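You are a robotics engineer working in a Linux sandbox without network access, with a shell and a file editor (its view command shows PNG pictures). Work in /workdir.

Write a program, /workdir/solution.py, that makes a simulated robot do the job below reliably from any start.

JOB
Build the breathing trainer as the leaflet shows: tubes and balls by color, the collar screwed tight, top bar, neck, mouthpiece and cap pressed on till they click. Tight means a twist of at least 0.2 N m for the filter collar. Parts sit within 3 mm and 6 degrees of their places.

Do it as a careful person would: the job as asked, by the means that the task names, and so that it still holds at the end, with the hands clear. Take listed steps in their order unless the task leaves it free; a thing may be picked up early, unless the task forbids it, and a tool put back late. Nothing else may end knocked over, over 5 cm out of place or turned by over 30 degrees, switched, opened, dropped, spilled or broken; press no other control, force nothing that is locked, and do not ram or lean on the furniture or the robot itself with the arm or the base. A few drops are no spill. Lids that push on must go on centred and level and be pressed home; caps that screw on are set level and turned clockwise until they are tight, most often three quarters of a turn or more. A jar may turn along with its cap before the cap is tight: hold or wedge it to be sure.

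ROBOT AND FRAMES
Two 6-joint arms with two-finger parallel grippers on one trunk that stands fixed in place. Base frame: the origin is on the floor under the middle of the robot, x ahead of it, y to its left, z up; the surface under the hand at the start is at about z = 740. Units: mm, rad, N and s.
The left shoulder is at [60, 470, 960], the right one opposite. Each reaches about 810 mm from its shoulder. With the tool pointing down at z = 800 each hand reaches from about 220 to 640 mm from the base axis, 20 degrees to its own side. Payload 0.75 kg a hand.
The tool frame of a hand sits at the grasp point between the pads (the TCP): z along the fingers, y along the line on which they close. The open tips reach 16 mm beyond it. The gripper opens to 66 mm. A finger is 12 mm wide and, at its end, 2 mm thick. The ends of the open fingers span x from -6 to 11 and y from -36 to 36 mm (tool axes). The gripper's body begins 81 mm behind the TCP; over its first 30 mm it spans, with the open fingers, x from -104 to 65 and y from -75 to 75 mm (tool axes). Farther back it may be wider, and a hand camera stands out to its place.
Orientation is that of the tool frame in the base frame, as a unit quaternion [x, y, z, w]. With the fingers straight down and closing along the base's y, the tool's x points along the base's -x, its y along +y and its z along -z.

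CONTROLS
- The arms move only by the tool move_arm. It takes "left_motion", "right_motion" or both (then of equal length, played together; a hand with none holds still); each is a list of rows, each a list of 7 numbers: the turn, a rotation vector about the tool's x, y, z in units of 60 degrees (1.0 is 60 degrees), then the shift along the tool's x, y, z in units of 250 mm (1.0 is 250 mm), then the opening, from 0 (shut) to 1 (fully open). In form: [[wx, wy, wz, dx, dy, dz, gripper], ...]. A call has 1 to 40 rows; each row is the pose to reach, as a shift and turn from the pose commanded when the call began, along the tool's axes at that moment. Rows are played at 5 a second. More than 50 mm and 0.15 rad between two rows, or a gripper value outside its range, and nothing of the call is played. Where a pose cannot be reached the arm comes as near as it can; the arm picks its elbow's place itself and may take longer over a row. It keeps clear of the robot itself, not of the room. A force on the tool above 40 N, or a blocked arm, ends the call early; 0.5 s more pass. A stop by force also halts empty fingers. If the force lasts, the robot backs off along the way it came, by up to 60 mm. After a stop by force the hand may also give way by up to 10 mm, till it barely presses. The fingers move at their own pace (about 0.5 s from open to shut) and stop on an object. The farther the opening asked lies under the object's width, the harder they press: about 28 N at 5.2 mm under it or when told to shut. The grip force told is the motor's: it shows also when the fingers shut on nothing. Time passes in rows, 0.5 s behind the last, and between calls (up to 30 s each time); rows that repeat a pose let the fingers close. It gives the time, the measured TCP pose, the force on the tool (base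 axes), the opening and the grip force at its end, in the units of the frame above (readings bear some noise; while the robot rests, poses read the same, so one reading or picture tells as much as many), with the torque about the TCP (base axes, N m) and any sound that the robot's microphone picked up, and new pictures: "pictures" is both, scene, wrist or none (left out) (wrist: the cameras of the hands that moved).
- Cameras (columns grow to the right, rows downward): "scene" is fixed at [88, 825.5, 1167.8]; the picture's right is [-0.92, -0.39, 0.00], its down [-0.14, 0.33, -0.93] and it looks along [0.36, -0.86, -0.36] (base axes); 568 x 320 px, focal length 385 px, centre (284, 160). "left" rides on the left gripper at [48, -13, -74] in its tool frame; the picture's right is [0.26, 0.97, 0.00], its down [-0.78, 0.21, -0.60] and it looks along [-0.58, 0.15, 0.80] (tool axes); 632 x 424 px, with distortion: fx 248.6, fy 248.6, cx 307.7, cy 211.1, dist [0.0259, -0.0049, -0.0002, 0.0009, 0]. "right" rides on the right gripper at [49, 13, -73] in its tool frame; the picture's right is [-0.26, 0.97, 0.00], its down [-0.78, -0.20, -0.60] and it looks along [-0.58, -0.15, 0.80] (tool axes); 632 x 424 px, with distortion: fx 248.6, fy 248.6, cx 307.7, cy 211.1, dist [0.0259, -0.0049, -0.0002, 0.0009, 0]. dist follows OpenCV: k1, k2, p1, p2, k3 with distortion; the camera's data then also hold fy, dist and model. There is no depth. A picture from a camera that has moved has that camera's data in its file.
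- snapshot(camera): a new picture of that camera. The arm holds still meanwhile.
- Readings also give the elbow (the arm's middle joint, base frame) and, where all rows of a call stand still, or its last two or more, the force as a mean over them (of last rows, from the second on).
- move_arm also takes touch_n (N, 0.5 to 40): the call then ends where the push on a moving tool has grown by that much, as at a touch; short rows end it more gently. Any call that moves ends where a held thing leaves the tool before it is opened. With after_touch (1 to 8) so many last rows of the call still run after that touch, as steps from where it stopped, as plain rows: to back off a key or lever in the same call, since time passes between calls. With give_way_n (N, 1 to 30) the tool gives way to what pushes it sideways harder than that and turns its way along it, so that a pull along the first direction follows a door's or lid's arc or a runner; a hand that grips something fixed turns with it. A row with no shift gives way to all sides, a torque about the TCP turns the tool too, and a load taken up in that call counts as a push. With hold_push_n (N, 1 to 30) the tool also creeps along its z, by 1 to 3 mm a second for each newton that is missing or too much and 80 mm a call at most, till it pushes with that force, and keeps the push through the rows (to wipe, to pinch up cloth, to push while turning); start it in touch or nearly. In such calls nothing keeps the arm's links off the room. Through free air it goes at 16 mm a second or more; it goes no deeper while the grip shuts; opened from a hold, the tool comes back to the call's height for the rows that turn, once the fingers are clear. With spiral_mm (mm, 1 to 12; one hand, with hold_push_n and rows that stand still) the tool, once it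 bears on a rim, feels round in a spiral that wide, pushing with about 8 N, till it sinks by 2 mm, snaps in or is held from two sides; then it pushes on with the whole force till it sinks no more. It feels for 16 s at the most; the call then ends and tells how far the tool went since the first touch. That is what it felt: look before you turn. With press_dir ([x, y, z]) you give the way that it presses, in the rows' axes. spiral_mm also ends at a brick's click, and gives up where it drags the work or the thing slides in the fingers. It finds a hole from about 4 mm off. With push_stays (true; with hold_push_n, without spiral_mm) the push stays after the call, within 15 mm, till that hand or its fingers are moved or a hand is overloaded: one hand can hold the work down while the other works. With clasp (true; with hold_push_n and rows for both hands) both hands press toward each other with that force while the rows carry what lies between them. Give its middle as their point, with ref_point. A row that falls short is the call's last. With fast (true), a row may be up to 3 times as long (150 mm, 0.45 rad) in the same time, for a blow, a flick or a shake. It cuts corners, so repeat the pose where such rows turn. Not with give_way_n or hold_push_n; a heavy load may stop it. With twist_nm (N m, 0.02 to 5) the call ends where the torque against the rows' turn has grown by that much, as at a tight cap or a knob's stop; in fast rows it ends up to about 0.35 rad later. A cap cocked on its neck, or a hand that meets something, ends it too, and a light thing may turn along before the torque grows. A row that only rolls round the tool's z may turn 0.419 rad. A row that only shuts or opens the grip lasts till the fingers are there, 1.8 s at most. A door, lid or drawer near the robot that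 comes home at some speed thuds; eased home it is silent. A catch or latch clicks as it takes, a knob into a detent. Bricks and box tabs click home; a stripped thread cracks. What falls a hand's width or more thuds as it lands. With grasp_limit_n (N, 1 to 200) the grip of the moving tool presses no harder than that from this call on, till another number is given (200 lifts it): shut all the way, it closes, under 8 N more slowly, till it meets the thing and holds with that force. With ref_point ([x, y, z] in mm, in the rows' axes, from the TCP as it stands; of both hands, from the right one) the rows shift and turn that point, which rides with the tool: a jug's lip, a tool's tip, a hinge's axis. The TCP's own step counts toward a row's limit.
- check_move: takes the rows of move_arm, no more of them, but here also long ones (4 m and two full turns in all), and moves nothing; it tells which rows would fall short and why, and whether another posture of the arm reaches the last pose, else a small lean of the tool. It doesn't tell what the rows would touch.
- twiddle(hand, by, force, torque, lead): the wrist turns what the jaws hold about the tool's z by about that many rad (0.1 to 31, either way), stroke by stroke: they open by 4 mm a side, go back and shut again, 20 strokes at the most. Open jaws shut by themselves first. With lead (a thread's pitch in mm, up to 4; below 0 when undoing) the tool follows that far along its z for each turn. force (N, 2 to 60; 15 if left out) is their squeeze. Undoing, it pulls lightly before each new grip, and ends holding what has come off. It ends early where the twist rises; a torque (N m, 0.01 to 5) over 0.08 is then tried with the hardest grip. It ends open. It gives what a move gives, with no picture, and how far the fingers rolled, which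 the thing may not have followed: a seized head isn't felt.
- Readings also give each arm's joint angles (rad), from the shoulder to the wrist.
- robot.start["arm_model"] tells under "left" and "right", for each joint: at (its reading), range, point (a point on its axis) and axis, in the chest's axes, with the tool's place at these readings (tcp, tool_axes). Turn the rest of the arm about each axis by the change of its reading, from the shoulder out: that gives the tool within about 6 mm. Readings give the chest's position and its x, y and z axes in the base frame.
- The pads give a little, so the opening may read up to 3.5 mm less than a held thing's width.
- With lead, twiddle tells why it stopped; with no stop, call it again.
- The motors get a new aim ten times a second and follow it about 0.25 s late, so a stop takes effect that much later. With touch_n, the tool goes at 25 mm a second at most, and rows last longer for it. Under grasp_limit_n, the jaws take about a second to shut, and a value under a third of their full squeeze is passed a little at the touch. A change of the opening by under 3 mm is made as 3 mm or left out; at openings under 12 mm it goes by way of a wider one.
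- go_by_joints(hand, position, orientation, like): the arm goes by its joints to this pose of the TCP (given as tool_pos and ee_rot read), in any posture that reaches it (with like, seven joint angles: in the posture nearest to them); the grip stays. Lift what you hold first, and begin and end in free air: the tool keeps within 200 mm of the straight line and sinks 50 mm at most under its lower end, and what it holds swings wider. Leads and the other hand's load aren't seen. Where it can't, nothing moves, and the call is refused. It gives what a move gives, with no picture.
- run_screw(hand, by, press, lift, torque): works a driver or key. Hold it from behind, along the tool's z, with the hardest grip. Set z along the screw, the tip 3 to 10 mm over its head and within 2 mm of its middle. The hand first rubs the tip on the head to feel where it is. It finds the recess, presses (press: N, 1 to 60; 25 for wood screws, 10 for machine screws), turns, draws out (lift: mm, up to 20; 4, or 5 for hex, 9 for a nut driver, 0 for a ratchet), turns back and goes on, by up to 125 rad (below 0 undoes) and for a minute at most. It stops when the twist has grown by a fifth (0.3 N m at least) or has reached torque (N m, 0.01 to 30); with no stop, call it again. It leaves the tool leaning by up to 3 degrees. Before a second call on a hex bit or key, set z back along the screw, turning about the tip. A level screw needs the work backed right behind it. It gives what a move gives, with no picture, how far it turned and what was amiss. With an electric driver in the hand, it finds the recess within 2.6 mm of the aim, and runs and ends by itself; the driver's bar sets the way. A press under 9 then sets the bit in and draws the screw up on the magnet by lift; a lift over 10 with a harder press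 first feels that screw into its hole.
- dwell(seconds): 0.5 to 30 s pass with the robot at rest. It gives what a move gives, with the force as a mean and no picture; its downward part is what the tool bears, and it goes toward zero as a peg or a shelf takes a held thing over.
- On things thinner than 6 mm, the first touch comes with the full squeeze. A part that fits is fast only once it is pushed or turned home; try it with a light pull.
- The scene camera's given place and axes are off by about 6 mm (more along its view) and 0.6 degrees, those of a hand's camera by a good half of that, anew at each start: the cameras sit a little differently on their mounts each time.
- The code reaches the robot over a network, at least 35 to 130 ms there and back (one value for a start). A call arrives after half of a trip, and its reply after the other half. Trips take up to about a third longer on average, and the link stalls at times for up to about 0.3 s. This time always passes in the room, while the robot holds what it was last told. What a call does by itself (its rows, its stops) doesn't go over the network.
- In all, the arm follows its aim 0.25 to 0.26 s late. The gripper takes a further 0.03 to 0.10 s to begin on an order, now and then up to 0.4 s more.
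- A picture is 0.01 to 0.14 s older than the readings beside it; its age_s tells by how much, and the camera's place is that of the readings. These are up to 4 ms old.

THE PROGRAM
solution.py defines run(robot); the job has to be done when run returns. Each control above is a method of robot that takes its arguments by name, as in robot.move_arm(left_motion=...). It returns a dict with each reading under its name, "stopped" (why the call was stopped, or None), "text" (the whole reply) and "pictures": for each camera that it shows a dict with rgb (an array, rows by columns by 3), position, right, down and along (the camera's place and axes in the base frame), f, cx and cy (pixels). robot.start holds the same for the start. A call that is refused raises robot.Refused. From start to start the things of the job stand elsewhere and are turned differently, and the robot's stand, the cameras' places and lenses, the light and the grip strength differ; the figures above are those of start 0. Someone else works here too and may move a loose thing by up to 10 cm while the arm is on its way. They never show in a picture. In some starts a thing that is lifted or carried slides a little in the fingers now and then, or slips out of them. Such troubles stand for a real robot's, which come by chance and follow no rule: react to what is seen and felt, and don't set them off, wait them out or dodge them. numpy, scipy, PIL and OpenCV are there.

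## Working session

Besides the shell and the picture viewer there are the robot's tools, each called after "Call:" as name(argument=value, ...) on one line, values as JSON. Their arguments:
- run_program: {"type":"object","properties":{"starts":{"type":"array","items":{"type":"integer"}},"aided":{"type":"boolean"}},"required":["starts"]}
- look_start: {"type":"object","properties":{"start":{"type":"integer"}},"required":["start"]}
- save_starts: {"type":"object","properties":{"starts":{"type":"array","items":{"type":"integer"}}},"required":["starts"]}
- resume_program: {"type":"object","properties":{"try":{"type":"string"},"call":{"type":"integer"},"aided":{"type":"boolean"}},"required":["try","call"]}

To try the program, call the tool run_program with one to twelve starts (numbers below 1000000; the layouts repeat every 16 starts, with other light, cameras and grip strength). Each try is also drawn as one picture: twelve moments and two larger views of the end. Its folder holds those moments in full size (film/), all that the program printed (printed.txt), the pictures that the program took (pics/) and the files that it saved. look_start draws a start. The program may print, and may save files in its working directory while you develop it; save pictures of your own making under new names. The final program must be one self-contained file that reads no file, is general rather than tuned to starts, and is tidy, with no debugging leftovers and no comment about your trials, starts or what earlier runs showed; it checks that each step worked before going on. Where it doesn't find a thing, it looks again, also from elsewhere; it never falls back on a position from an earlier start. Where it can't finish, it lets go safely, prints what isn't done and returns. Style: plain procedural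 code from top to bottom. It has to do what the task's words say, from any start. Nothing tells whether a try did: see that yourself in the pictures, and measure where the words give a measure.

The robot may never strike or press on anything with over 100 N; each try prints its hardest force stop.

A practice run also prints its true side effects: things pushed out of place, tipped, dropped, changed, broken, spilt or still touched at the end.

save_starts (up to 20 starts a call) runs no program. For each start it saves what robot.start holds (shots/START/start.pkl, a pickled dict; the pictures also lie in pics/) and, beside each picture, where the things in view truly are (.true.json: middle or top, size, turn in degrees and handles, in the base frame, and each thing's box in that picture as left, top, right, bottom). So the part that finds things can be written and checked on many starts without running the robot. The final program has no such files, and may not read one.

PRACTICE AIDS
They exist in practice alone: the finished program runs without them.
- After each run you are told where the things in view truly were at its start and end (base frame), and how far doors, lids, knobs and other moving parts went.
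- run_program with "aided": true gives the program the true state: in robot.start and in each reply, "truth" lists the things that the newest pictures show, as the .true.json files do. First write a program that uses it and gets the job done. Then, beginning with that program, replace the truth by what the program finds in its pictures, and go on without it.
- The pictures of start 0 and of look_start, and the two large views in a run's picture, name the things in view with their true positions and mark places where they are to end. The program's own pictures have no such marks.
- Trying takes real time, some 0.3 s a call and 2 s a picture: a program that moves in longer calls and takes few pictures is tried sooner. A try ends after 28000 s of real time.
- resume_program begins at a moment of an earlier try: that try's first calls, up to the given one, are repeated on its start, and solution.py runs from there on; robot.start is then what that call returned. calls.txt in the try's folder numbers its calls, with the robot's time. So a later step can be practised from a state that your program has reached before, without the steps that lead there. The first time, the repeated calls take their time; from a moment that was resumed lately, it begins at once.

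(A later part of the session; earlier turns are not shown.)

```bash
cd /workdir && cat src/e_calib.py src/f_find.py
```

```text
# ---------------------------------------------------------------- calibration

def spread(shift, height, tilt, yaw):
    """The weight of an expected pose that is known within these mm and degrees."""
    return np.diag(1 / np.square([shift, shift, height, tilt * DEG, tilt * DEG, yaw * DEG]))


def both_axes(R):
    return np.kron(np.eye(2), R)


def fit_mount(hand, views):
    """Finds where the camera sits on the hand from the open fingers' edges, which stay put from view to view."""
    levels = [np.log(view['image'].mean(2) + 25) for view in views]
    edges = np.tanh(np.median([np.hypot(*np.gradient(level)) for level in levels], 0) / .05)
    points = np.vstack([np.linspace(a, b, 14)[1:-1] for a, b in zip(FINGER_EDGE, FINGER_EDGE[1:])])
    points = both_fingers(points, FULL_OPENING).reshape(-1, 3)
    grid = (np.indices((25, 25, 25)).reshape(3, -1).T - 12) * [1, 1, 2]
    for step, blur in ((.8, 1.5), (.1, 1.)):
        pixels = project(views[0], place(inv(arms[hand]['mount']), points) - step * grid[:, None])
        best = sample(cv2.GaussianBlur(edges, (0, 0), blur), pixels).mean(1).argmax()
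        arms[hand]['mount'] = arms[hand]['mount'] @ frame(step * grid[best])


def balance_colours(hand, views):
    """Finds the gains that take the camera's colour cast off the grey table."""
    points = np.array([[(x, y, TABLE_Z) for x in range(220, 660, 10) for y in range(-450, 450, 10)]])
    colours = np.vstack([sample(view['image'], pixels_of(view, points))[sample(view['free'], pixels_of(view, points)) > .99]
                         for view in views])
    levels = colours.mean(1)
    grey = colours[(levels > np.median(levels)) & (colours.max(1) < 245) & (np.ptp(colours, axis=1) < .35 * levels)]
    if len(grey) > 200:
        arms[hand]['gains'] = arms[hand]['gains'] / np.median(grey / grey.mean(1, keepdims=True), 0)


def note_base(view, found, moved):
    """Keeps a view of the base and calibrates anew. Views with no move of the base between them share a stay."""
    axes = both_axes(view['T'][:3, :3])
    doubt = 2 * np.linalg.inv(found['evidence'] + spread(100, 100, 60, 60)) + np.linalg.inv(spread(.4, .4, .15, .15))
    stay = dict(T=found['T']) if moved or not sightings else sightings[-1]['stay']
    sightings.append(dict(hand=view['hand'], reading=view['reading'], seen=inv(view['T']) @ found['T'],
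                          weight=axes.T @ np.linalg.inv(doubt) @ axes, stay=stay))
    calibrate()
    locate_camera(view)


def calibrate():
    """Finds the joints' offsets and the cameras' places with which all views of the base agree."""
    stays = list({id(s['stay']): s['stay'] for s in sightings}.values())
    known = 1 / np.square([3 * DEG] * 6 + [.3] * 3 + [.35 * DEG] * 3)
    for tolerance in (1e4, 300, 40, 12, 12):
        size = 24 + 6 * len(stays)
        normal, pull = np.zeros((size, size)), np.zeros(size)
        normal[:24, :24] = np.diag(np.tile(known, 2))
        pull[:24] = -np.concatenate([known * np.r_[arm['offsets'], arm['mount_error']] for arm in arms.values()])
        for k, stay in enumerate(stays):
            expected, weight = resting('base', stay['T'])
            own = slice(24 + 6 * k, 30 + 6 * k)
            normal[own, own], pull[own] = weight, weight @ gap(expected, stay['T'])
        for s in sightings:
            hand, k = s['hand'], [id(stay) for stay in stays].index(id(s['stay']))
            q = true_joints(hand, s['reading'])
            R, camera = forward(hand, q)[:3, :3], forward(hand, q) @ mount(hand)
            T = camera @ s['seen']
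            slopes, first = np.zeros((6, size)), 12 * list(arms).index(hand)
            slopes[:, first:first + 6] = jacobian(hand, q, T[:3, 3])
            slopes[:, first + 6:first + 12] = both_axes(R)
            slopes[:3, first + 9:first + 12] = np.cross(R.T, T[:3, 3] - place(forward(hand, q), FINGERTIP)).T
            slopes[:, 24 + 6 * k:30 + 6 * k] = -np.eye(6)
            weight = both_axes(camera[:3, :3]) @ s['weight'] @ both_axes(camera[:3, :3]).T
            error = gap(s['stay']['T'], T)
            s['misfit'] = error @ weight @ error
            weight = weight / (1 + s['misfit'] / tolerance)
            normal += slopes.T @ weight @ slopes
            pull += slopes.T @ weight @ error
        step = np.linalg.solve(normal, pull)
        for k, arm in enumerate(arms.values()):
            arm['offsets'] = arm['offsets'] + step[12 * k:12 * k + 6]
            arm['mount_error'] = arm['mount_error'] + step[12 * k + 6:12 * k + 12]
        for k, stay in enumerate(stays):
            stay['T'] = nudged(stay['T'], step[24 + 6 * k:30 + 6 * k])


# ---------------------------------------------------------------- finding things

PLAIN_SCORE = .22   # the share of borders that a model finds by chance
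GOOD_SCORE, SURE_SCORE = .4, .5
MAT_HALF, PLAN_CORNER, LEAFLET_LEAN = np.array([125., 310.]), np.array([160., -560.]), 30 * DEG


def inside_mat(points):
    """How far the points lie inside the mat's edge."""
    if 'mat' not in poses:
        return np.zeros(np.shape(points)[:-1])
    return (MAT_HALF - np.abs(place(inv(poses['mat']), points)[..., :2])).min(-1)


def footprint(name, T):
    """Points on which the thing rests."""
    low, high = bounds(MODELS[name])
    if name == 'base':
        return place(T, [(-88, -20, 0), (-88, 20, 0), (88, 20, 0), (86, -88, 0), (46, -88, 0)])
    if abs(T[2, 2]) < .7:
        return place(T, [(0, 0, 0), (0, 0, high[2])]) - high[0] * UP
    return place(T, np.array([(1, 0, 0), (-1, 0, 0), (0, 1, 0), (0, -1, 0)]) * high) - high[2] * (T[2, 2] < 0) * UP


def on_level(name, T, margin):
    """Whether the thing rests wholly on the mat or wholly beside it."""
    inside = inside_mat(footprint(name, T))
    return inside.min() > margin or inside.max() < -margin


def resting(name, T):
    """The nearest pose in which the thing rests on the mat or the table, and the weight of that expectation."""
    axis, pivot = T[:3, 2], centre(name, T)
    level = unit(axis * [1, 1, 0]) if is_round(name) and abs(axis[2]) < .7 else UP * np.sign(axis[2])
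    T = frame(R=swing(axis, level) @ T[:3, :3])
    T = shifted(T, pivot - centre(name, T))
    feet = footprint(name, T)
    floor = TABLE_Z + (MAT_Z - TABLE_Z) * ramp(inside_mat(feet), -4, 4).mean()
    flat = on_level(name, T, 6)
    if name == 'base':
        weight = spread(80, .6, .25, 40) if flat else spread(80, 2, 1.5, 40)
    elif 'ball' in name:
        weight = spread(40, 2.5, .1, .1)
    else:
        weight = spread(40, 2, 2, 30) if flat else spread(40, 3, 7, 30)
    return shifted(T, (floor - feet[:, 2].mean()) * UP), weight


def unsunk(name, T):
    """The pose, lifted if it would have the thing sunk into the mat or the table."""
    depth = centre(name, resting(name, T)[0])[2] - centre(name, T)[2] - (1.5 if on_level(name, T, 6) else 5)
    return shifted(T, max(depth, 0) * UP)


def overhead(views, hue, height):
    """How well a level plane matches a hue on average (2 mm cells from PLAN_CORNER on), and where it is seen at all."""
    points = np.dstack([np.moveaxis(np.indices((350, 560)), 0, -1) * 2 + PLAN_CORNER, np.full((350, 560), height)])
    total = seen = 0
    for view in views:
        ahead = place(inv(view['T']), points)
        pixels = project(view, ahead)
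        free = sample(view['free'], pixels) * (ahead[..., 2] > 30)
        total, seen = total + free * hue_at(view, hue, pixels), seen + free
    return total / np.maximum(seen, .01), seen > .5, points


def best_rectangle(evidence, half, allowed=1, apron=0):
    """The pose on the plan of the rectangle that holds the most evidence, with the least in an apron before it."""
    cells, trials = np.moveaxis(np.indices((351, 351)), 0, -1) * 2. - 350, []
    evidence = np.pad(np.float32(evidence), 175)
    for R in about(2, np.arange(-14, 15) * DEG):
        x, y = np.moveaxis(cells @ R[:2, :2], -1, 0)
        shape = (np.abs(y) < half[1]) * (1. * (np.abs(x) < half[0]) - (x < -half[0]) * (x > -half[0] - apron))
        _, best, _, at = cv2.minMaxLoc(cv2.matchTemplate(evidence, np.float32(shape), cv2.TM_CCORR) * allowed)
        trials.append((best / (shape > 0).sum(), frame(np.r_[PLAN_CORNER + 2 * np.array(at[::-1]), TABLE_Z], R)))
    return max(trials, key=lambda trial: trial[0])


def find_mat(views):
    """Finds the mat, and the foot of the leaflet that stands behind it."""
    match, seen, _ = overhead(views, 'mat', MAT_Z)
    score, poses['mat'] = best_rectangle(np.clip(match - .4, -.3, .3) * seen, MAT_HALF)
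    if score < .04:
        raise Trouble('the mat is not in sight')
    match, seen, points = overhead(views, 'cream', TABLE_Z)
    x, y, _ = np.moveaxis(place(inv(poses['mat']), points), -1, 0)
    score, T = best_rectangle(match * seen, (8, 210), (x > MAT_HALF[0] + 40) & (np.abs(y) < 100), 16)
    DEV['leaflet'] = score  # DEV
    poses['leaflet'] = T @ frame((-8, 0, 0), about(1, LEAFLET_LEAN))


def taken(view, names):
    """A mask of the picture's parts that show these things."""
    mask = np.zeros(view['free'].shape, np.uint8)
    for name in names:
        for solid in MODELS[name]:
            points = corners(solid['low'] - 2, solid['high'] + 2)
            ahead = place(inv(view['T']) @ poses[name], np.linspace(points[:4], points[4:], 12).reshape(-1, 3))
            if solid['hue'] != 'clear' and (ahead[:, 2] > 20).any():
                cv2.fillConvexPoly(mask, cv2.convexHull(project(view, ahead[ahead[:, 2] > 20]).astype(np.int32)), 1)
    return mask


def spots(view, hue, least, most, known=()):
    """The middle pixels of the patches of a hue whose area on the table lies within bounds (mm2), clearest first."""
    match, found = view['maps'][hue] / 255 * view['free'] * (1 - taken(view, known)), []
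    for threshold in (.45, .6, .75, .92):
        mask = cv2.morphologyEx(np.uint8(match > threshold), cv2.MORPH_CLOSE, np.ones((3, 3)))
        _, labels, stats, middles = cv2.connectedComponentsWithStats(cv2.morphologyEx(mask, cv2.MORPH_OPEN, np.ones((2, 2))))
        points = on_plane(view, middles, MAT_Z + 25)
        seen = place(inv(view['T']), points)
        areas = stats[:, 4] * (seen[:, 2] / view['f']) ** 2 * unit(seen)[:, 2]
        for i in np.flatnonzero((areas > least) & (areas < most) & (np.abs(points[:, :2] - (520, 0)) < (380, 600)).all(1)):
            x, y, width, height = stats[i, :4]
            window = np.s_[max(y - 5, 0):y + height + 5, max(x - 5, 0):x + width + 5]
            patch, values = labels[window] == i, view['maps'][hue][window] / 255
            rim = (cv2.dilate(np.uint8(patch), np.ones((9, 9))) > 0) & ~patch
            if i and rim.any():
                found.append(((values[patch].mean() - np.percentile(values[rim], 70)) * min(areas[i], most / 6) ** .5, middles[i]))
    pixels = []
    for _, pixel in sorted(found, key=lambda f: -f[0]):
        if all(np.linalg.norm(pixel - other) > 12 for other in pixels):
            pixels.append(pixel)
    return pixels


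def on_table(point):
    x, y, _ = place(inv(poses['leaflet']), point)
    return 170 < point[0] < 780 and abs(point[1]) < 560 and (x < 0 or abs(y) > 210)


def merit(found):
    return found['score'] * min(found['count'] / 30, 1)


def base_merit(found):
    return (found['score'] - PLAIN_SCORE) * min(found['count'], 350) ** .5


def find_base(view, model):
    """Looks for the base all over one picture."""
    trials = []
    for pixel in spots(view, 'blue', 1500, 60000)[:2]:
        point = on_plane(view, pixel, MAT_Z + 30)
        for R in about(2, np.arange(0, 360, 15) * DEG):
            trials.append(best_shift(view, model, frame(point - R @ [20, -12, 30], R), 45))
    trials = [T for _, T in sorted(trials, key=lambda t: -t[0])[:2]]
    trials = [best_shift(view, model, T, 12)[1] for T in trials + [T @ frame(R=about(2, np.pi)) for T in trials]]
    return [fit([view], model, T, T, spread(30, 20, 5, 15), reaches=(12, 8, 5, 3, 2.5)) for T in trials]


def refind_base(view, model, T, span):
    """Looks for the base near a pose."""
    trials = [best_shift(view, model, nudged(T, np.r_[np.zeros(5), yaw * DEG]), span) for yaw in (-6, 0, 6)]
    trials = [T, max(trials, key=lambda t: t[0])[1]]
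    return max((fit([view], model, T, T, spread(30, 20, 5, 15), reaches=(12, 8, 5, 3, 2.5)) for T in trials), key=base_merit)


def attitudes(name):
    """The ways in which the thing may rest."""
    if name == 'top bar':
        return list(about(2, np.arange(0, 180, 10) * DEG))
    lying = list(about(2, np.arange(0, 180 if name == 'filter' else 360, 15) * DEG) @ about(1, np.pi / 2))
    return [np.eye(3)] + lying * ('ball' not in name)


def anchor_of(name):
    """The middle of the thing's main patch of colour."""
    return middle(MODELS[name][0]) if kind(name) == 'tube' else np.mean(bounds(MODELS[name]), 0)


def match_spot(view, name, pixel):
    """Fits the thing, resting in the ways that suit best, to the patch around a pixel."""
    model, anchor, trials = MODELS[name], anchor_of(name), []
    for R in attitudes(name):
        height = place(resting(name, frame(on_plane(view, pixel, MAT_Z), R))[0], anchor)[2]
        T = resting(name, frame(on_plane(view, pixel, height) - R @ anchor, R))[0]
        if on_table(centre(name, T)):
            trials.append(best_shift(view, model, T, 14))
    trials.sort(key=lambda trial: -trial[0] - 1e6 * standing(trial[1]))
    return [fit([view], model, T, *resting(name, T), reaches=(6, 4, 2.5)) for _, T in trials[:4]]


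def scene_without(*names):
    return [(MODELS[name], T) for name, T in poses.items() if name not in names and name in PARTS + ['base']]


def support(views, name, T):
    """The mean score of a pose in the views that show it, with more weight on the better ones, and the pose they agree on."""
    expected, weight = resting(name, T)
    scores, pull = [], weight @ gap(expected, T)
    for view in views:
        found = fit([view], MODELS[name], T, T, spread(3, 2, 2, 4), scene_without(name), reaches=(5, 2.5))
        if found['count']:
            scores.append(max(found['score'] * min(found['count'] / (12 if kind(name) == 'ball' else 20), 1), PLAIN_SCORE))
        if found['count'] and scores[-1] > PLAIN_SCORE + .1:
            doubt = np.linalg.inv(found['evidence'] + spread(50, 50, 50, 50)) + np.linalg.inv(spread(2, 2, 2, 2))
            weight, pull = weight + np.linalg.inv(doubt), pull + np.linalg.solve(doubt, gap(found['T'], T))
    scores = sorted(scores, reverse=True) + [PLAIN_SCORE] * (min(3, len(views)) - len(scores))
    return np.average(scores, weights=.75 ** np.arange(len(scores))), nudged(T, np.linalg.solve(weight, pull))


def candidates(name, views):
    """Looks for a loose thing all over these views; gives the likeliest poses with their scores."""
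    model, fits = MODELS[name], []
    low, high = bounds(model)
    size = np.prod(np.sort(high - low)[1:])
    unmasked = [name] + ['leaflet'] * (kind(name) == 'tube') + ['mat'] * (model[0]['hue'] not in ('cream', 'cyan'))
    patches = [(view, pixel) for view in views
               for pixel in spots(view, model[0]['hue'], size / 40, size * 3, [n for n in poses if n not in unmasked])[:4]]
    patches.sort(key=lambda p: np.linalg.norm(on_plane(*p, MAT_Z + 25) - p[0]['T'][:3, 3]) - 3 * min(p[1][1], 30))
    matched = np.zeros((0, 3))
    for view, pixel in patches:
        if (np.linalg.norm(pixels_of(view, matched) - pixel, axis=1) < 12).sum() < 3:
            found = match_spot(view, name, pixel)
            fits += found
            good = [place(f['T'], anchor_of(name)) for f in sorted(found, key=merit)[-1:] if f['score'] > SURE_SCORE]
            matched = np.vstack([matched] + good)
    tried = []
    for found in sorted(fits, key=merit, reverse=True):
        gaps = [(np.linalg.norm(centre(name, found['T']) - centre(name, T)), angle_between(found['T'][:3, 2], T[:3, 2]))
                for T in tried if standing(T) == standing(found['T'])]
        if found['score'] > PLAIN_SCORE and sum(d < 30 for d, _ in gaps) < 2 and all(d > 6 or a > .15 for d, a in gaps):
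            tried.append(found['T'])
    fallen = .1 * (name in ('collar', 'cap'))
    return [(score - fallen * (not standing(T)), name, T) for score, T in (support(views, name, T) for T in tried[:12])]


def share_out(found, names):
    """Gives each thing the first of its poses that no other thing has taken; gives their scores."""
    scores = {}
    for name in names:
        poses.pop(name, None)
    for score, name, T in found:
        if name not in poses and clearance(spheres_of(name, T), list(poses)) > -7:
            poses[name], scores[name] = unsunk(name, T), score
    DEV.setdefault('score', {}).update(scores)  # DEV
    return np.array(list(scores.values()))


def search(names, views):
    """Finds loose things in these views, and gives the best score. Where two fit one patch, the whole must fit best."""
    share_out([], names)
    found = sorted((c for name in names for c in candidates(name, views) if c[0] > PLAIN_SCORE + .12), key=lambda c: -c[0])
    orders = [found] + [sorted(found, key=lambda c: c[1] != first) for first in names]
    return share_out(max(orders, key=lambda order: (share_out(order, names) ** 2).sum()), names).max(initial=0)
```

```bash
cd /workdir && cat src/g_plan.py src/i_main.py
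```

```text
# ---------------------------------------------------------------- planning

STAND_OFF = 45.     # how far the hand waits from a grip, and backs away from it
EASY_COST, REGRIP_COST = 7., 2.
CRUISING_Z = MAT_Z + 122
WIDTHS = dict(tube=31., ball=24., bar=38., filter=23., collar=17.4, neck=24., mouthpiece=23.5, cap=23.5, base=18.2)
GRIP_HEIGHTS = dict(tube=(93, 80, 52, 25), filter=(19, 13), collar=(33,), neck=(51, 38), mouthpiece=(14,), cap=(12,))
ENTRIES = dict(tube=10., ball=8., bar=8., filter=10., collar=14., neck=15., mouthpiece=15., cap=15.)
DROPS = dict(ball=100., filter=5., collar=9.)   # these are let go above their seats, where the fingers do not fit


def hand_spheres(opening):
    finger = np.vstack([row((0, 1.5, 14.2), (-13, 17, -50), 1.5, 11), row((7, 1.5, 14.2), (11, 17, -50), 1.5, 11),
                        row((-10, 17, -64), (-8, 17, -78), 11), row((16, 17, -62), (16, 17, -76), 11)])
    fingers = [(finger + [0, opening / 2, 0, 0]) * [1, side, 1, 1] for side in (1, -1)]
    rail = [row((x, -62, z), (x, 62, z), 14) for x, z in ((0, -87), (-7, -97), (7, -97))]
    cameras = [(54, -14, -81, 13), (54, 14, -81, 13), (40, 0, -105, 18), (-82, 0, -120, 29), (-45, 0, -135, 25)]
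    return np.vstack(fingers + rail + [cameras, row((0, 0, -130), (0, 0, -200), 35)])


def arm_spheres(hand, q, opening, laden=False):
    """Spheres that fill the hand and forearm, and what the hand holds, for one or many sets of joint angles."""
    T, points, _ = chain(hand, q)
    spheres = hand_spheres(opening)
    if laden and arms[hand]['held']:
        spheres = np.vstack([spheres, spheres_of(arms[hand]['held'], arms[hand]['in_hand'])])
    forearm = np.moveaxis(np.linspace(points[..., 3, :], points[..., 2, :], 6)[1:], 0, -2)
    return np.concatenate([carried(T, spheres), np.concatenate([forearm, 0 * forearm[..., :1] + 38], -1)], -2)


def over_floor(spheres):
    """How far each set of spheres keeps above the mat, the table and what stands beside the table."""
    inside = inside_mat(spheres[..., :3]) + spheres[..., 3]
    aside = np.abs(spheres[..., 1] - poses['mat'][1, 3]) + spheres[..., 3] > 495 if 'mat' in poses else False
    floor = np.where(aside, TABLE_Z + 60, np.where(inside > -6, MAT_Z, TABLE_Z))
    return (spheres[..., 2] - spheres[..., 3] - floor).min(-1)


def from_other_arm(hand, spheres, q=None):
    other = other_hand(hand)
    theirs = arm_spheres(other, true_joints(other) if q is None else q, arms[other]['opening'])
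    mine, theirs = (a[..., a.reshape(-1, *a.shape[-2:])[0, :, 3] > 9, :] for a in (spheres, theirs))
    squares = (mine[..., :3] ** 2).sum(-1)[..., None] + (theirs[:, :3] ** 2).sum(1) - 2 * mine[..., :3] @ theirs[:, :3].T
    return (np.sqrt(np.maximum(squares, 0)) - mine[..., 3:] - theirs[:, 3]).min((-1, -2))


def other_hand(hand):
    return 'right' if hand == 'left' else 'left'


def raised(hand, q, shift):
    """The posture with the tool shifted, and the wrist drawn in where it has to be."""
    T = shifted(forward(hand, q), shift)
    wrist = T[:3, 3] - TOOL_LENGTH * T[:3, 2] - shoulder(hand)
    excess = 1 - np.sqrt(max(586 ** 2 - wrist[2] ** 2, 1e4)) / np.hypot(*wrist[:2])
    return np.clip(inverse(hand, shifted(T, -max(excess, 0) * wrist * [1, 1, 0]))[0], JOINT_LOW, JOINT_HIGH) if shift.any() else q


def lack_of_room(hand, postures, opening):
    """How much room a path lacks: at its ends it needs what there is, and the farther from them the more."""
    fine = np.vstack([np.linspace(a, b, 3)[:2] for a, b in zip(postures, postures[1:])] + postures[-1:])
    spheres = arm_spheres(hand, fine, opening, True)
    room = np.min([clearance(spheres, list(poses)), over_floor(spheres), from_other_arm(hand, spheres) - 10], 0)
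    run = np.r_[0, np.cumsum(np.linalg.norm(np.diff(spheres[..., :3], axis=0), axis=-1).max(1))]
    need = np.minimum(20, np.minimum(room[0] + .12 * run, room[-1] + .12 * (run[-1] - run)) - 2)
    DEV['room'] = (room.min(), room[0], room[-1])  # DEV
    return np.maximum(need - room, 0)


def route(hand, start, goal):
    """A path between two postures, above the tallest loose thing if it can be, and how much room it lacks."""
    opening = max(arms[hand]['opening'], arms[hand]['grip'])
    ends = arm_spheres(hand, np.array([start, goal]), opening, True)
    lifts = np.clip(CRUISING_Z - (ends[..., 2] - ends[..., 3]).min(1), 0, min(np.linalg.norm(ends[0] - ends[1], axis=1).max(), 130))
    detours = [(0, 0, z) for z in (0, 35, 80, -60)]
    detours += [R @ (far, 0, z) for z, far in ((0, 60), (-50, 70), (-90, 100)) for R in about(2, np.arange(0, 360, 45) * DEG)]
    best, chosen = (np.inf,), np.zeros((2, 3))
    for end, detour in [(end, detour) for end in (1, 0, 1) for detour in detours]:
        trial = np.where(np.arange(2)[:, None] == end, detour, chosen)
        shifts = np.c_[trial[:, :2], np.maximum(trial[:, 2] + lifts, 0)]
        path = joint_path(hand, [start, raised(hand, start, shifts[0]), raised(hand, goal, shifts[1]), goal])
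        lack = lack_of_room(hand, [start] + path, opening)
        if lack.max() + lack.mean() < best[0] - .3:
            best, chosen = (lack.max() + lack.mean(), lack.max(), path), trial
            DEV['route'] = (chosen.ravel(), DEV['room'])  # DEV
        if best[0] < .5:
            break
    return best[1:]


def viewpoints(hand, point, count):
    """Free tool poses, as unlike as may be, from which the hand's camera sees a point well."""
    yaws, pitches, distances, sights = np.meshgrid(np.arange(-120, 121, 15), np.arange(-24, 25, 8), (250, 300), (-.27, -.5))
    R, sights = downward(yaws.ravel(), pitches.ravel()), unit(np.outer(sights, (1, 0, 0)) + UP) * distances.reshape(-1, 1)
    T = frame(point - (R @ (sights + arms[hand]['mount'][:3, 3])[..., None])[..., 0], R)
    q, margin = inverse(hand, T)
    spheres = arm_spheres(hand, q, FULL_OPENING)
    able = np.flatnonzero((margin > .1) & (np.abs(q[:, 3]) < .8) & (np.abs(q[:, 5]) < 2) & (clearance(spheres, list(poses)) > 30)
                          & ((spheres[..., 2] - spheres[..., 3]).min(1) > CRUISING_Z) & (from_other_arm(hand, spheres) > 40)
                          & (T[:, 0, 3] - TOOL_LENGTH * T[:, 0, 2] > 200))
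    costs = np.linalg.norm(sights, axis=1) / 300 - 1.5 * unit(sights)[:, 0]
    chosen = sorted(able, key=lambda i: costs[i] + abs(q[i, 3]) + abs(q[i, 5]) / 3 - R[i, 2, 2] ** 2)[:1]
    while 0 < len(chosen) < min(count, len(able)):
        chosen.append(max(able, key=lambda i: np.linalg.norm((q[chosen] - q[i]) * (1, 2, 2, 1, 2, .7), axis=1).min() - costs[i]))
    return list(T[chosen])


def symmetries(name):
    """The moves, in its own axes, that leave the thing as it is."""
    spins = about(2, np.arange(0, 360, 15 if is_round(name) else 180 if name == 'top bar' else 360) * DEG)
    if kind(name) == 'ball':
        return frame((0, 0, 12)) @ frame(R=np.vstack([spins @ about(1, a * DEG) for a in (0, 15, -15, 30, -30, 42)])) @ frame((0, 0, -12))
    return frame(R=spins)


def holds(name):
    """The ways to hold the thing: poses of the tool in its axes, and their costs."""
    if name == 'base':
        ways = [((x, 0, 110), spin, lean, 0) for x in (-83.4, 83.4) for spin in (90, 270) for lean in range(-45, 46, 15)]
    elif name == 'top bar':
        ways = [((0, 0, 15), 0, lean, 0) for lean in range(-30, 31, 15)]
    elif kind(name) == 'ball':
        ways = [((0, 0, 9), 0, 0, 0)]
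    else:
        ways = [((0, 0, height), 0, lean, .3 * k) for k, height in enumerate(GRIP_HEIGHTS[kind(name)])
                for lean in (0, 10, -10, 20, -20, 32, -32, 45, -45, 60, -60, 75, -75, 90, -90, 105, -105, 120, -120, 135, -135)]
    pad = frame((0 if name == 'collar' else -3.5, 0, -12.5 if kind(name) == 'ball' else -8.5))
    return np.array([frame(point, downward(spin, lean)) @ pad for point, spin, lean, _ in ways]), np.array([w[3] for w in ways])


def grip_costs(hand, name, T, grips, rise=25, slack=14, spare=0):
    """For tool poses at which the thing at T is taken or left: how awkward each is; infinite where too little is to spare."""
    flat = grips.reshape(-1, 4, 4)
    stations = np.stack([flat, flat @ frame((0, 0, -STAND_OFF / 2)), flat @ frame((0, 0, -STAND_OFF)), shifted(flat, rise * UP)], 1)
    q, margin = inverse(hand, stations)
    upright = -flat[:, 2, 2]
    able = np.flatnonzero((margin.min(1) > .02 + .02 * spare) & (upright > .55 + .01 * spare) & (np.abs(q[:, 0, 3]) < 1.7 - .03 * spare)
                          & (stations[:, 2, 0, 3] - TOOL_LENGTH * flat[:, 0, 2] > 190 + 3 * spare))
    costs = np.full(len(flat), np.inf)
    if len(able):
        q, spheres = q[able], arm_spheres(hand, q[able], min(WIDTHS[kind(name)] + slack, FULL_OPENING))
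        room = clearance(spheres, [other for other in poses if other not in (name, 'mat')]).min(1)
        low = over_floor(spheres[:, 0][:, spheres[0, 0, :, 3] > 6]) - 4
        tips = over_floor(spheres[:, 0])
        own = (distance(MODELS[name], place(inv(T), spheres[:, 0, :, :3])) - spheres[:, 0, :, 3]).min(1)
        costs[able] = np.where((np.minimum(room, low) > spare) & (tips > 1.5) & (own > 0),
                               4 * (1 - upright[able]) + 2 * ramp(-margin[able].min(1), -.3, 0) + .15 * q[:, 0, 3] ** 2
                               + .04 * q[:, 0, 5] ** 2 + 3 * ramp(-room, -14, 0) ** 2 + 2 * ramp(-low, -10, 0), np.inf)
    return costs.reshape(grips.shape[:-2])


def release_pose(name):
    return poses['base'] @ frame(np.add(SEATS[name], DROPS.get(kind(name), 0) * UP))


def options(hand, name, T, seating=False, spare=0):
    """For each way to hold the thing at T, the least cost and the tool pose that has it."""
    ways, extra = holds(name)
    grips = T @ symmetries(name) @ ways[:, None]
    if seating:
        costs = grip_costs(hand, name, T, grips, ENTRIES[kind(name)] + 14, 8)
        lean = np.arccos(np.clip(-grips[..., 2, 2], -1, 1))
        costs = np.where(lean < (5 if name == 'collar' else 24) * DEG, costs + 2 * lean + 6 * extra[:, None], np.inf)
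    else:
        costs = grip_costs(hand, name, T, grips, spare=spare) + extra[:, None]
    return costs.min(1), grips[np.arange(len(ways)), costs.argmin(1)]


def ways_at(name, T, seating=False, spare=0):
    """The options of both hands: costs and tool poses, by hand and way to hold."""
    return [np.array(both) for both in zip(*(options(hand, name, T, seating, spare) for hand in SIDE))]


def stop_at(name, T, cost=0, seating=False, spare=0):
    """A place to leave the thing, what it costs to use it, and the ways to hold the thing there."""
    costs, grips = ways_at(name, T, seating, spare)
    return dict(goal=T, cost=cost, costs=costs, grips=grips, seating=seating)


def best_move(name, stops, remaining):
    """The cheapest move of the thing to one of these stops, given the cost that remains from each; or None.

    A part that does not rest level is set down before it is seated."""
    costs, grips = ways_at(name, poses[name])
    totals = np.array([costs + stop['costs'] + stop['cost'] + rest for stop, rest in zip(stops, remaining)])
    if not on_level(name, poses[name], 1):
        totals[[stop['seating'] for stop in stops]] = np.inf
    if np.isfinite(totals).any():
        i, h, k = np.unravel_index(totals.argmin(), totals.shape)
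        return dict(stops[i], cost=totals.min(), hand=list(SIDE)[h], pick=grips[h, k], leave=stops[i]['grips'][h, k])


def first_move(name, ends, stops):
    """The first move on the cheapest way to one of the ends, by way of any of the stops; or None."""
    stops = ends + [stop for stop in stops if np.isfinite(stop['costs']).any()]
    remaining = np.where(np.arange(len(stops)) < len(ends), 0, np.inf)
    for _ in range(3):
        onward = np.min([stop['costs'] + stop['cost'] + rest for stop, rest in zip(stops, remaining)], 0)
        remaining[len(ends):] = [(stop['costs'] + onward).min() + REGRIP_COST for stop in stops[len(ends):]]
    return best_move(name, stops, remaining)


def free_spots(hands, name, count):
    """Flat, free places in easy reach of these hands, well apart, with their costs."""
    size = bounds(MODELS[name])[1].max() / 2 + 8
    points = place(poses['mat'], [(x, y, 0) for x in range(-150, 151, 15) for y in range(-430, 431, 15)])
    room = np.min([clearance(np.c_[points[:, :2], 0 * points[:, :2] + (height, 0)][:, None], [n for n in poses if n != name])
                   for height in (MAT_Z, MAT_Z + 25)], 0)
    reach = np.max([np.linalg.norm((points - shoulder(hand))[:, :2], axis=1) for hand in hands], 0)
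    costs = np.where((np.abs(inside_mat(points)) > min(size, 20)) & (room > min(size + 4, 45)) & (points[:, 0] > 270) & (reach < 620),
                     ((reach - 400) / 110) ** 2 + (60 - room) / 15 + .5 * (inside_mat(points) < 0), np.inf)
    chosen = []
    for i in np.argsort(costs)[:np.isfinite(costs).sum()]:
        if len(chosen) < count and all(np.linalg.norm(points[i] - p) > 55 for _, p in chosen):
            chosen.append((costs[i], points[i]))
    return chosen


def set_down(name, point, R):
    return resting(name, frame(point - R @ np.mean(bounds(MODELS[name]), 0), R))[0]


def rests(name, hands, turns, count):
    """Stops where these hands may leave the thing for a while: about as many as count places give with all these turns."""
    others, stops = [other for other in poses if other != name], []
    for cost, point in free_spots(hands, name, 16):
        for T in (set_down(name, point, R) for R in turns):
            if on_level(name, T, 5) and clearance(spheres_of(name, T), others) > 12:
                stops.append(stop_at(name, T, cost, spare=3))
        stops = [stop for stop in stops if np.isfinite(stop['costs']).any()]
        if len(stops) >= count * len(turns):
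            break
    return stops


def can_take(name):
    return np.isfinite(ways_at(name, poses[name])[0]).any()


def plan_part(name):
    """The next move of a part: to its seat if one hold allows it, else to stand or to lie where it is taken better."""
    if not can_take(name):
        return None
    ends, stops = [stop_at(name, release_pose(name), seating=True)], []
    move = best_move(name, ends, [0])
    upright = attitudes(name)[:1 if is_round(name) else 18:3]
    lying = about(2, np.arange(0, 360, 30) * DEG) @ about(1, np.pi / 2) if is_round(name) and kind(name) != 'ball' else []
    for turns, count, enough in ((upright, 6, EASY_COST), (lying, 2, EASY_COST + REGRIP_COST)):
        if len(turns) and (not move or move['cost'] > enough):
            stops += [stop for hands in (['left'], ['right'], SIDE) for stop in rests(name, hands, turns, count)]
            move = first_move(name, ends, stops)
    return move


def plan_aside(name, point):
    """A move that takes a part well away from a point."""
    turns = about(2, np.arange(0, 360, 60) * DEG) @ resting(name, poses[name])[0][:3, :3]
    turns = turns[:1] if is_round(name) and standing(poses[name]) else turns
    stops = [stop for hand in SIDE for stop in rests(name, [hand], turns, 6) if np.linalg.norm(centre(name, stop['goal']) - point) > 200]
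    return best_move(name, stops, np.zeros(len(stops)))


def base_cost(T):
    """How ill the base stands for the work: the left hand fills its rings, the right hand builds on its socket."""
    rings = np.linalg.norm((place(T, [(-44, 0, 0), (44, 0, 0)]) - shoulder('left'))[:, :2], axis=1).max()
    socket = np.linalg.norm((place(T, SOCKET + (0,)) - shoulder('right'))[:2])
    room = clearance(spheres_of('base', T), [name for name in poses if name != 'base' and name not in seated])
    if inside_mat(footprint('base', T)).min() < 3 or room < 8:
        return np.inf
    return (max(rings - 520, 0) / 35) ** 2 + (max(socket - 520, 0) / 25) ** 2 + 6 * ramp(-room, -35, 0) ** 2 \
        + (angle_between(T[:3, 0], (np.cos(-55 * DEG), np.sin(-55 * DEG), 0)) / (40 * DEG)) ** 2


def plan_base():
    """The next move of the base towards the best place for it."""
    def at(x, y, yaw):
        return poses['mat'] @ frame((x, y, MAT_Z - TABLE_Z), about(2, yaw * DEG))

    goals = [at(x, y, yaw) for x in range(-70, 21, 10) for y in range(-60, 101, 12) for yaw in range(-90, -9, 10)]
    goals = sorted(((2 * base_cost(T), T) for T in goals), key=lambda goal: goal[0])[:12]
    ends = [stop_at('base', T, cost) for cost, T in goals]
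    move = best_move('base', ends, np.zeros(len(ends)))
    if not move:
        goals = [at(x, y, yaw) for x in (-30, 0, 25) for y in (-30, 0, 30) for yaw in range(0, 360, 30)]
        move = first_move('base', ends, [stop_at('base', T, spare=3) for T in goals if np.isfinite(base_cost(T))])
    return move and dict(move, last=any(move['goal'] is end['goal'] for end in ends))
# ---------------------------------------------------------------- the job

def free_hands():
    """Puts back what a hand still carries, and lets go of what it only holds on to."""
    for hand, arm in arms.items():
        follow(hand, [true_joints(hand)])
        if holding(hand):
            slide(hand, shifted(tool(hand), 25 * UP))
        if holding(hand):
            put_down(hand, arm['origin'])
        elif arm['grip'] == 0:
            if arm['held'] == 'base':
                poses['base'] = resting('base', tool(hand) @ arm['in_hand'])[0]
            elif arm['held']:
                astray[arm['held']] = place(tool(hand), PAD)
            arm['held'] = None
            release(hand)


def recover():
    """After a step that did not work: frees the hands and looks how things stand."""
    free_hands()
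    views = review()
    for name in next_parts():
        if name not in CLICKING and (name not in poses or on_seat(name)) and shown_on_seat(views, name) > SURE_SCORE:
            poses[name] = shifted(seat_of(name), 5 * UP * (name == 'collar'))
            seated.extend([name] * (name != 'collar'))


def place_base():
    """Moves the base towards its place for the work; tells whether it is there."""
    move = pick('base', plan_base)
    put_down(move['hand'], move['goal'])
    if move['last'] or not inspect(move['hand'], 'base'):
        study_base(True)
    return move['last'] and np.linalg.norm(gap(poses['base'], move['goal']) * (1, 1, 1, 100, 100, 100)) < 30


def next_parts():
    """The parts that are left of the leaflet's next step."""
    left = [name for name in PARTS if name not in seated]
    left = [name for name in left if name in PARTS[:STOP]]  # DEV
    return [name for name in left if kind(name) == kind(left[0])]


def make_room(name, plan):
    """Moves away a loose part that stands in the way of the plan for this thing."""
    point, hidden, helps = centre(name, poses[name]), {}, False
    near = {other: np.linalg.norm(centre(other, T) - point) for other, T in poses.items() if other in PARTS}
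    for other in sorted(near, key=near.get):
        if not helps and other != name and other not in seated and near[other] < 200:
            hidden[other] = poses.pop(other)
            helps = plan()
    poses.update(hidden)
    for other in reversed(hidden) if helps else []:
        if plan_aside(other, point):
            move = pick(other, lambda: plan_aside(other, point))
            return put_down(move['hand'], move['goal'])
    raise Trouble('no hand can take the %s' % name)


def move_part(names):
    """Moves the first of these parts that is easy to take: to its seat, or to a better place for that."""
    costs = {}
    for name in names:
        if name not in poses and not look_for(name):
            raise Trouble('the %s is not in sight' % name)
        if name == 'collar' and on_seat(name):
            return screw_collar()
        if min(costs.values(), default=np.inf) > EASY_COST:
            costs[name] = (plan_part(name) or dict(cost=np.inf))['cost']
    name = min(costs, key=costs.get)
    if np.isinf(costs[name]):
        return make_room(name, lambda: plan_part(name))
    move = pick(name, lambda: plan_part(name))
    (seat if move['seating'] else put_down)(move['hand'], move['goal'])
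    if name in seated and next_parts() in (['top bar'], []):
        review()


def build():
    """Does one step after the other; after one that did not work, it looks anew and goes on from what it sees."""
    surveyed, placed, troubled, failures = False, False, False, 0
    surveyed, placed = 'base' in poses, bool(seated)  # DEV
    for _ in range(60):
        if not (next_parts() or troubled) or failures > 5:
            return
        try:
            count = len(seated)
            if not surveyed:
                survey()
                surveyed = True
            elif troubled:
                recover()
            elif placed:
                move_part(next_parts())
            elif plan_base():
                placed = place_base()
            else:
                make_room('base', plan_base)
            troubled, failures = False, failures * (len(seated) <= count)
            dev_check(str(next_parts()) + ' %d' % len(seated))  # DEV
        except Trouble as trouble:
            say('TROUBLE', trouble)  # DEV
            print('Trying again, since', trouble)
            troubled, failures = True, failures + 1


def run(robot):
    start_arms(robot)
    dev_resume()  # DEV
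    build()
    try:
        free_hands()
        for hand in SIDE:
            park(hand)
    except Trouble as trouble:
        print('The hands are not parked, since', trouble)
    left = [name for name in PARTS if name not in seated]
    print('Not in place: ' + ', '.join(left) if left else 'The trainer is built.')
```

```bash
cd /workdir && sed -n 1,300p src/h_work.py
```

```text
# ---------------------------------------------------------------- moving and looking

SURVEY = [(280, 200, 1000, -75, -8), (370, 120, 1000, -15, -16), (400, 280, 960, -10, 0), (520, 240, 1000, -105, -8),
          (500, 400, 950, -90, 0), (370, 360, 950, -105, -16), (280, 400, 950, -75, 0)]   # x, y, z, yaw, pitch (left hand)
SURVEY_CHANGES = [(0, 0, 0, 0, 0), (20, 30, -25, 20, 0), (-10, 10, -15, -20, 4)]


def travel(hand, goal):
    """Takes the tool to a pose along a path that keeps clear of everything."""
    q = joints_for(hand, goal)
    lack, path = route(hand, true_joints(hand), q)
    if lack > .5: say('  route lack', lack, DEV['route'][0], np.array(DEV['route'][1]))  # DEV
    if lack > 10:
        raise Trouble('the %s arm has no free way' % hand)
    follow(hand, path)
    learn_lag(hand, q)


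def park(hand):
    goal = frame((270, 420 * SIDE[hand], 1000), downward(0))
    if np.linalg.norm(gap(goal, tool(hand))[:3]) > 30:
        travel(hand, goal)


def stand_off(grip):
    return grip @ frame((0, 0, -STAND_OFF))


def views_from(hand, stations):
    views = []
    arms[hand]['grip'] = FULL_OPENING
    park(other_hand(hand))
    for station in stations:
        travel(hand, station)
        views.append(look(hand))
    return views


def views_around(hand, point):
    park(other_hand(hand))
    return views_from(hand, viewpoints(hand, point, 3))


def survey_views(hand):
    """Views of the hand's half of the table, each time from somewhat different places."""
    s, change = SIDE[hand], SURVEY_CHANGES[arms[hand]['surveys'] % len(SURVEY_CHANGES)]
    arms[hand]['surveys'] += 1
    return views_from(hand, [frame((x, s * y, z), downward(s * yaw, pitch)) for x, y, z, yaw, pitch in np.add(SURVEY, change)])


def assembly():
    """The model of the base with the parts that are on it."""
    return MODELS['base'] + [dict(solid, low=solid['low'] + SEATS[name], high=solid['high'] + SEATS[name])
                             for name in seated for solid in MODELS[name]]


def set_base(T):
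    poses['base'] = T
    poses.update({name: seat_of(name) for name in seated})


def seat_of(name):
    return poses['base'] @ frame(SEATS[name])


def on_seat(name):
    offset = poses[name][:3, 3] - seat_of(name)[:3, 3]
    return np.hypot(*offset[:2]) < 8 and offset[2] > -8


def sight_base(views, moved):
    """Finds the base in these views and calibrates the arms by it; tells whether any of them shows it."""
    count = len(sightings)
    for view in views:
        found = refind_base(locate_camera(view), assembly(), poses['base'], 50)
        if found['score'] > .5 and found['count'] > 120:
            note_base(view, found, moved and len(sightings) == count)
            set_base(sightings[-1]['stay']['T'])
        dev_fit('sight', view, 'base', assembly(), found)  # DEV
    for view in views:
        locate_camera(view)
    return len(sightings) > count


def spot_base(views):
    """Looks for the base all over these views; tells whether it is there."""
    fits = [(found, view) for view in views for found in find_base(view, assembly()) if found['score'] > .5 and found['count'] > 120]
    if not fits:
        return False
    found, best = max(fits, key=lambda f: base_merit(f[0]))
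    set_base(found['T'])
    return sight_base(sorted(views, key=lambda view: (view['hand'] != best['hand'], np.abs(view['reading'] - best['reading']).sum())), True)


def study_base(moved):
    """Takes close views of the base with both hands, and gives them."""
    views = []
    for hand in sorted(SIDE, key=lambda hand: abs(tool(hand)[1, 3])):
        close = views_around(hand, place(poses['base'], (10, -20, 30)))
        if not (sight_base(close, moved) or spot_base(close) or spot_base(survey_views(hand))) and views and moved:
            raise Trouble('the base is not in sight')
        moved = moved and not any(s['reading'] is view['reading'] for s in sightings for view in close)
        views += close
    return [locate_camera(view) for view in views]


def survey():
    """Looks the table over and finds the mat, the leaflet, the base and the parts."""
    views = []
    poses.clear()
    for hand in SIDE:
        own = survey_views(hand)
        if not sightings:
            fit_mount(hand, own)
        balance_colours(hand, own)
        views += [develop(view) for view in own]
    if not spot_base(views):
        raise Trouble('the base is not in sight')
    find_mat(views)
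    views += study_base(False)
    find_mat([locate_camera(view) for view in views])
    search(PARTS, views)
    for name in PARTS:
        if name not in poses:
            look_for(name)
    for name in PARTS: say('found', name, DEV['score'].get(name), *([centre(name, poses[name]) - DEV['truth'][TN[name]]['centre'], standing(poses[name]), DEV['truth'][TN[name]]['tilt']] if name in poses and TN[name] in DEV['truth'] else []))  # DEV


def shown(view, name, T, others):
    """How well a view shows the thing at T among others: by its borders, and a ball, which has few, by its colour."""
    if kind(name) == 'ball':
        disc = np.c_[np.indices((9, 9)).reshape(2, -1).T * 2 - 8, np.zeros(81)] @ view['T'][:3, :3].T
        pixels = pixels_of(view, centre(name, T) + disc)[None]
        hues = [cast_scene(view, scene, pixels)[1] for scene in (others, others + [(MODELS[name], T)])]
        telling = (hues[0] != hues[1]) * sample(view['free'], pixels)
        return .7 * (hue_at(view, MODELS[name][0]['hue'], pixels) * telling).sum() / max(telling.sum(), 25)
    found = fit([view], MODELS[name], T, T, spread(1, 3 if name == 'collar' else 1.5, .5, .5), others, (4, 2.5))
    return found['score'] * min(found['count'] / 12, 1) * (np.linalg.norm(gap(found['T'], T)[:2]) < 4)


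def shown_on_seat(views, name):
    """How well the two best of these views show the part in its place on the base."""
    T = shifted(seat_of(name), 5 * UP * (name == 'collar' and name not in seated))
    others = [([solid for solid in model if solid['hue'] != 'clear'], pose) for model, pose in scene_without(name)]
    scores = [shown(view, name, T, others) for view in views]
    say('  on seat', name, np.round(np.array(scores) * 100))  # DEV
    return np.mean(sorted(scores)[-2:])


def look_for(name):
    """Looks for a loose part, first round the place where it was, then all over the table; gives how well it was seen."""
    last, views = astray.get(name), []
    hands = sorted(SIDE, key=lambda hand: 0 if last is None else np.linalg.norm(shoulder(hand) - last))
    for hand, close in [(hands[0], True)] * (last is not None) + [(hand, False) for hand in hands]:
        views += views_around(hand, np.r_[last[:2], MAT_Z]) if close else survey_views(hand)
        score = search([name], views)
        say('  look for', name, hand, close, float(score), name in poses and centre(name, poses[name]), DEV['truth'].get(TN[name], {}).get('centre'))  # DEV
        if score > SURE_SCORE:
            break
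    return score


def like(name, T, reference):
    """The pose that looks the same as T and is turned the least from the reference."""
    if kind(name) == 'ball':
        return shifted(reference, centre(name, T) - centre(name, reference))
    if not is_round(name):
        return min(T @ symmetries(name), key=lambda option: np.linalg.norm(gap(option, reference)[3:]))
    axis = T[:3, 2] * (-1 if name == 'filter' and T[:3, 2] @ reference[:3, 2] < 0 else 1)
    turned = frame(R=swing(reference[:3, 2], axis) @ reference[:3, :3])
    return shifted(turned, centre(name, T) - centre(name, turned))


def refind(view, name, anyhow=False):
    """Fits a loose thing near the place where it was; with anyhow, also resting in any other way."""
    model, T = MODELS[name], poses[name]
    if name == 'base':
        return refind_base(view, model, T, 40)
    span = 18 * view['f'] / np.linalg.norm(centre(name, T) - view['T'][:3, 3])
    T = best_shift(view, model, T, span)[1]
    starts = [T, poses[name]] + [f['T'] for f in (match_spot(view, name, pixels_of(view, place(T, anchor_of(name)))) if anyhow else [])]
    fits = [fit([view], model, start, *resting(name, start), scene_without(name)) for start in starts]
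    found = max(fits, key=lambda f: merit(f) + .04 * (f['T'][:3, 2] @ T[:3, 2] > .9))
    return dict(found, T=like(name, found['T'], T))


def inspect(hand, name):
    """Looks at a loose thing from close by, and at what lies round it; tells whether it is there."""
    view, last = look(hand), centre(name, poses[name])
    found = refind(view, name, True)
    dev_fit('inspect', view, name, MODELS[name], found)  # DEV
    stayed = np.linalg.norm(centre(name, found['T']) - last) < 8 and found['T'][:3, 2] @ poses[name][:3, 2] > .95
    if merit(found) < GOOD_SCORE + .05 - .15 * stayed:
        return False
    poses[name] = unsunk(name, found['T'])
    for other in [n for n in PARTS if n in poses and n != name and n not in seated]:
        if np.linalg.norm(centre(other, poses[other]) - last) < 140:
            found = refind(view, other)
            if merit(found) > SURE_SCORE:
                poses[other] = unsunk(other, found['T'])
    return True


# ---------------------------------------------------------------- picking and placing

PAD = np.array([3.5, 0, 8.5])


def grip_weight(hand, name, T, shift, tilt):
    """The weight of the expected pose of a held thing, which can slide and pivot only between the pads."""
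    grip = tool(hand)
    lever = np.eye(6)
    lever[:3, 3:] = np.cross(np.eye(3), place(grip, PAD) - T[:3, 3]).T
    axes = both_axes(grip[:3, :3]).T @ lever
    return axes.T @ np.diag(1 / np.square([shift, .25, shift, .4 * DEG, (.01 if kind(name) == 'ball' else tilt) * DEG, .4 * DEG])) @ axes


def centred(name, in_hand):
    """The pose that a thing takes in the hand when the fingers close on it."""
    if kind(name) == 'ball':
        return shifted(in_hand, centre(name, in_hand) * (0, -1, 0))
    across = in_hand[:3, 0 if name == 'base' else 1]
    R = swing(in_hand[:3, 2], in_hand[:3, 2] * (1, 0, 1)) if is_round(name) else swing(across, across * (0, 1, 0))
    local = place(inv(in_hand), PAD)
    pivot = (np.sign(local[0]) * 83.4, 0, local[2]) if name == 'base' else local * ((0, 0, 1) if is_round(name) else (1, 0, 1))
    R = R @ in_hand[:3, :3]
    return frame(place(in_hand, pivot) * (1, 0, 1) - R @ pivot, R)


def holding(hand):
    name = arms[hand]['held']
    return name is not None and -5 < arms[hand]['opening'] - WIDTHS[kind(name)] < 3


def check_hold(hand):
    if not holding(hand):
        raise Trouble('the %s is not in the fingers' % arms[hand]['held'])


def see_held(view):
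    """Finds how the held thing sits in the fingers."""
    hand = view['hand']
    check_hold(hand)
    name, in_hand, fits = arms[hand]['held'], arms[hand]['in_hand'], []
    for x, z, pivot in [(0, 0, 0), (-4, 0, 0), (4, 0, 0), (0, -5, 0), (0, 5, 0), (0, 10, 0), (0, 0, -7), (0, 0, 7)]:
        T = tool(hand) @ frame(PAD + (x, 0, z), about(1, pivot * DEG * (kind(name) != 'ball'))) @ frame(-PAD) @ in_hand
        found = fit([view], MODELS[name], T, T, grip_weight(hand, name, T, 1.5, 2), scene_without(name), (7, 4, 2.5, 2.5))
        fits.append(dict(found, score=found['score'] - .05 * any((x, z, pivot))))
    found = max(fits, key=merit)
    if merit(found) > PLAIN_SCORE + .1:
        arms[hand]['in_hand'] = inv(tool(hand)) @ found['T']
    dev_fit('held', view, name, MODELS[name], found); say('     slid', gap(arms[hand]['in_hand'], in_hand) * [1, 1, 1, 57, 57, 57], arms[hand]['opening'])  # DEV


def reach_for(name, plan):
    """Brings a hand before a loose thing, wherever that lies by now; gives the planned move and the hold."""
    searched = False
    for _ in range(5):
        move = plan()
        if move is None:
            raise Trouble('no hand can take the %s' % name)
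        say('MOVE', name, move['hand'], float(move['cost']), move['seating'], move['goal'][:3, 3])  # DEV
        hand, hold = move['hand'], inv(poses[name]) @ move['pick']
        before = grip_costs(hand, name, poses[name], move['pick'])
        park(other_hand(hand))
        arms[hand]['grip'] = min(WIDTHS[kind(name)] + 14, FULL_OPENING)
        travel(hand, stand_off(move['pick']))
        if not inspect(hand, name) and not searched:
            searched, astray[name] = True, centre(name, poses[name])
            if name == 'base':
                study_base(True)
            elif not look_for(name):
                raise Trouble('the %s is not in sight' % name)
            continue
        step, after = gap(poses[name] @ hold, move['pick']), grip_costs(hand, name, poses[name], poses[name] @ hold)
        if np.linalg.norm(step[:3]) < 12 and np.linalg.norm(step[3:]) < .25 and after < before + 1.2:
            return move, hold
    raise Trouble('the %s keeps changing its place' % name)


def pick(name, plan):
    """Takes up a loose thing for the move that the plan gives; gives that move."""
    move, hold = reach_for(name, plan)
    hand = move['hand']
    slide(hand, stand_off(poses[name] @ hold))
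    settle(hand, stand_off(poses[name] @ hold), 2, PAD)
    slide(hand, poses[name] @ hold)
    view = look(hand)
    found = fit([view], MODELS[name], poses[name], poses[name], spread(1.5, 1, 1, 2), scene_without(name))
    dev_fit('at grip', view, name, MODELS[name], found); say('     moved', gap(found['T'], poses[name]) * [1, 1, 1, 57, 57, 57])  # DEV
    if merit(found) > GOOD_SCORE:
        poses[name] = unsunk(name, found['T'])
    settle(hand, poses[name] @ hold, 1.2, PAD)
    arms[hand].update(held=name, origin=poses[name], in_hand=centred(name, inv(tool(hand)) @ poses.pop(name)))
    set_grip(hand, 0)
    say('  grip', arms[hand]['opening'], link['reply'][hand + '_finger_force'])  # DEV
    check_hold(hand)
    slide(hand, shifted(tool(hand), 25 * UP))
    check_hold(hand)
    return dict(move, goal=move['leave'] @ inv(hold))
```

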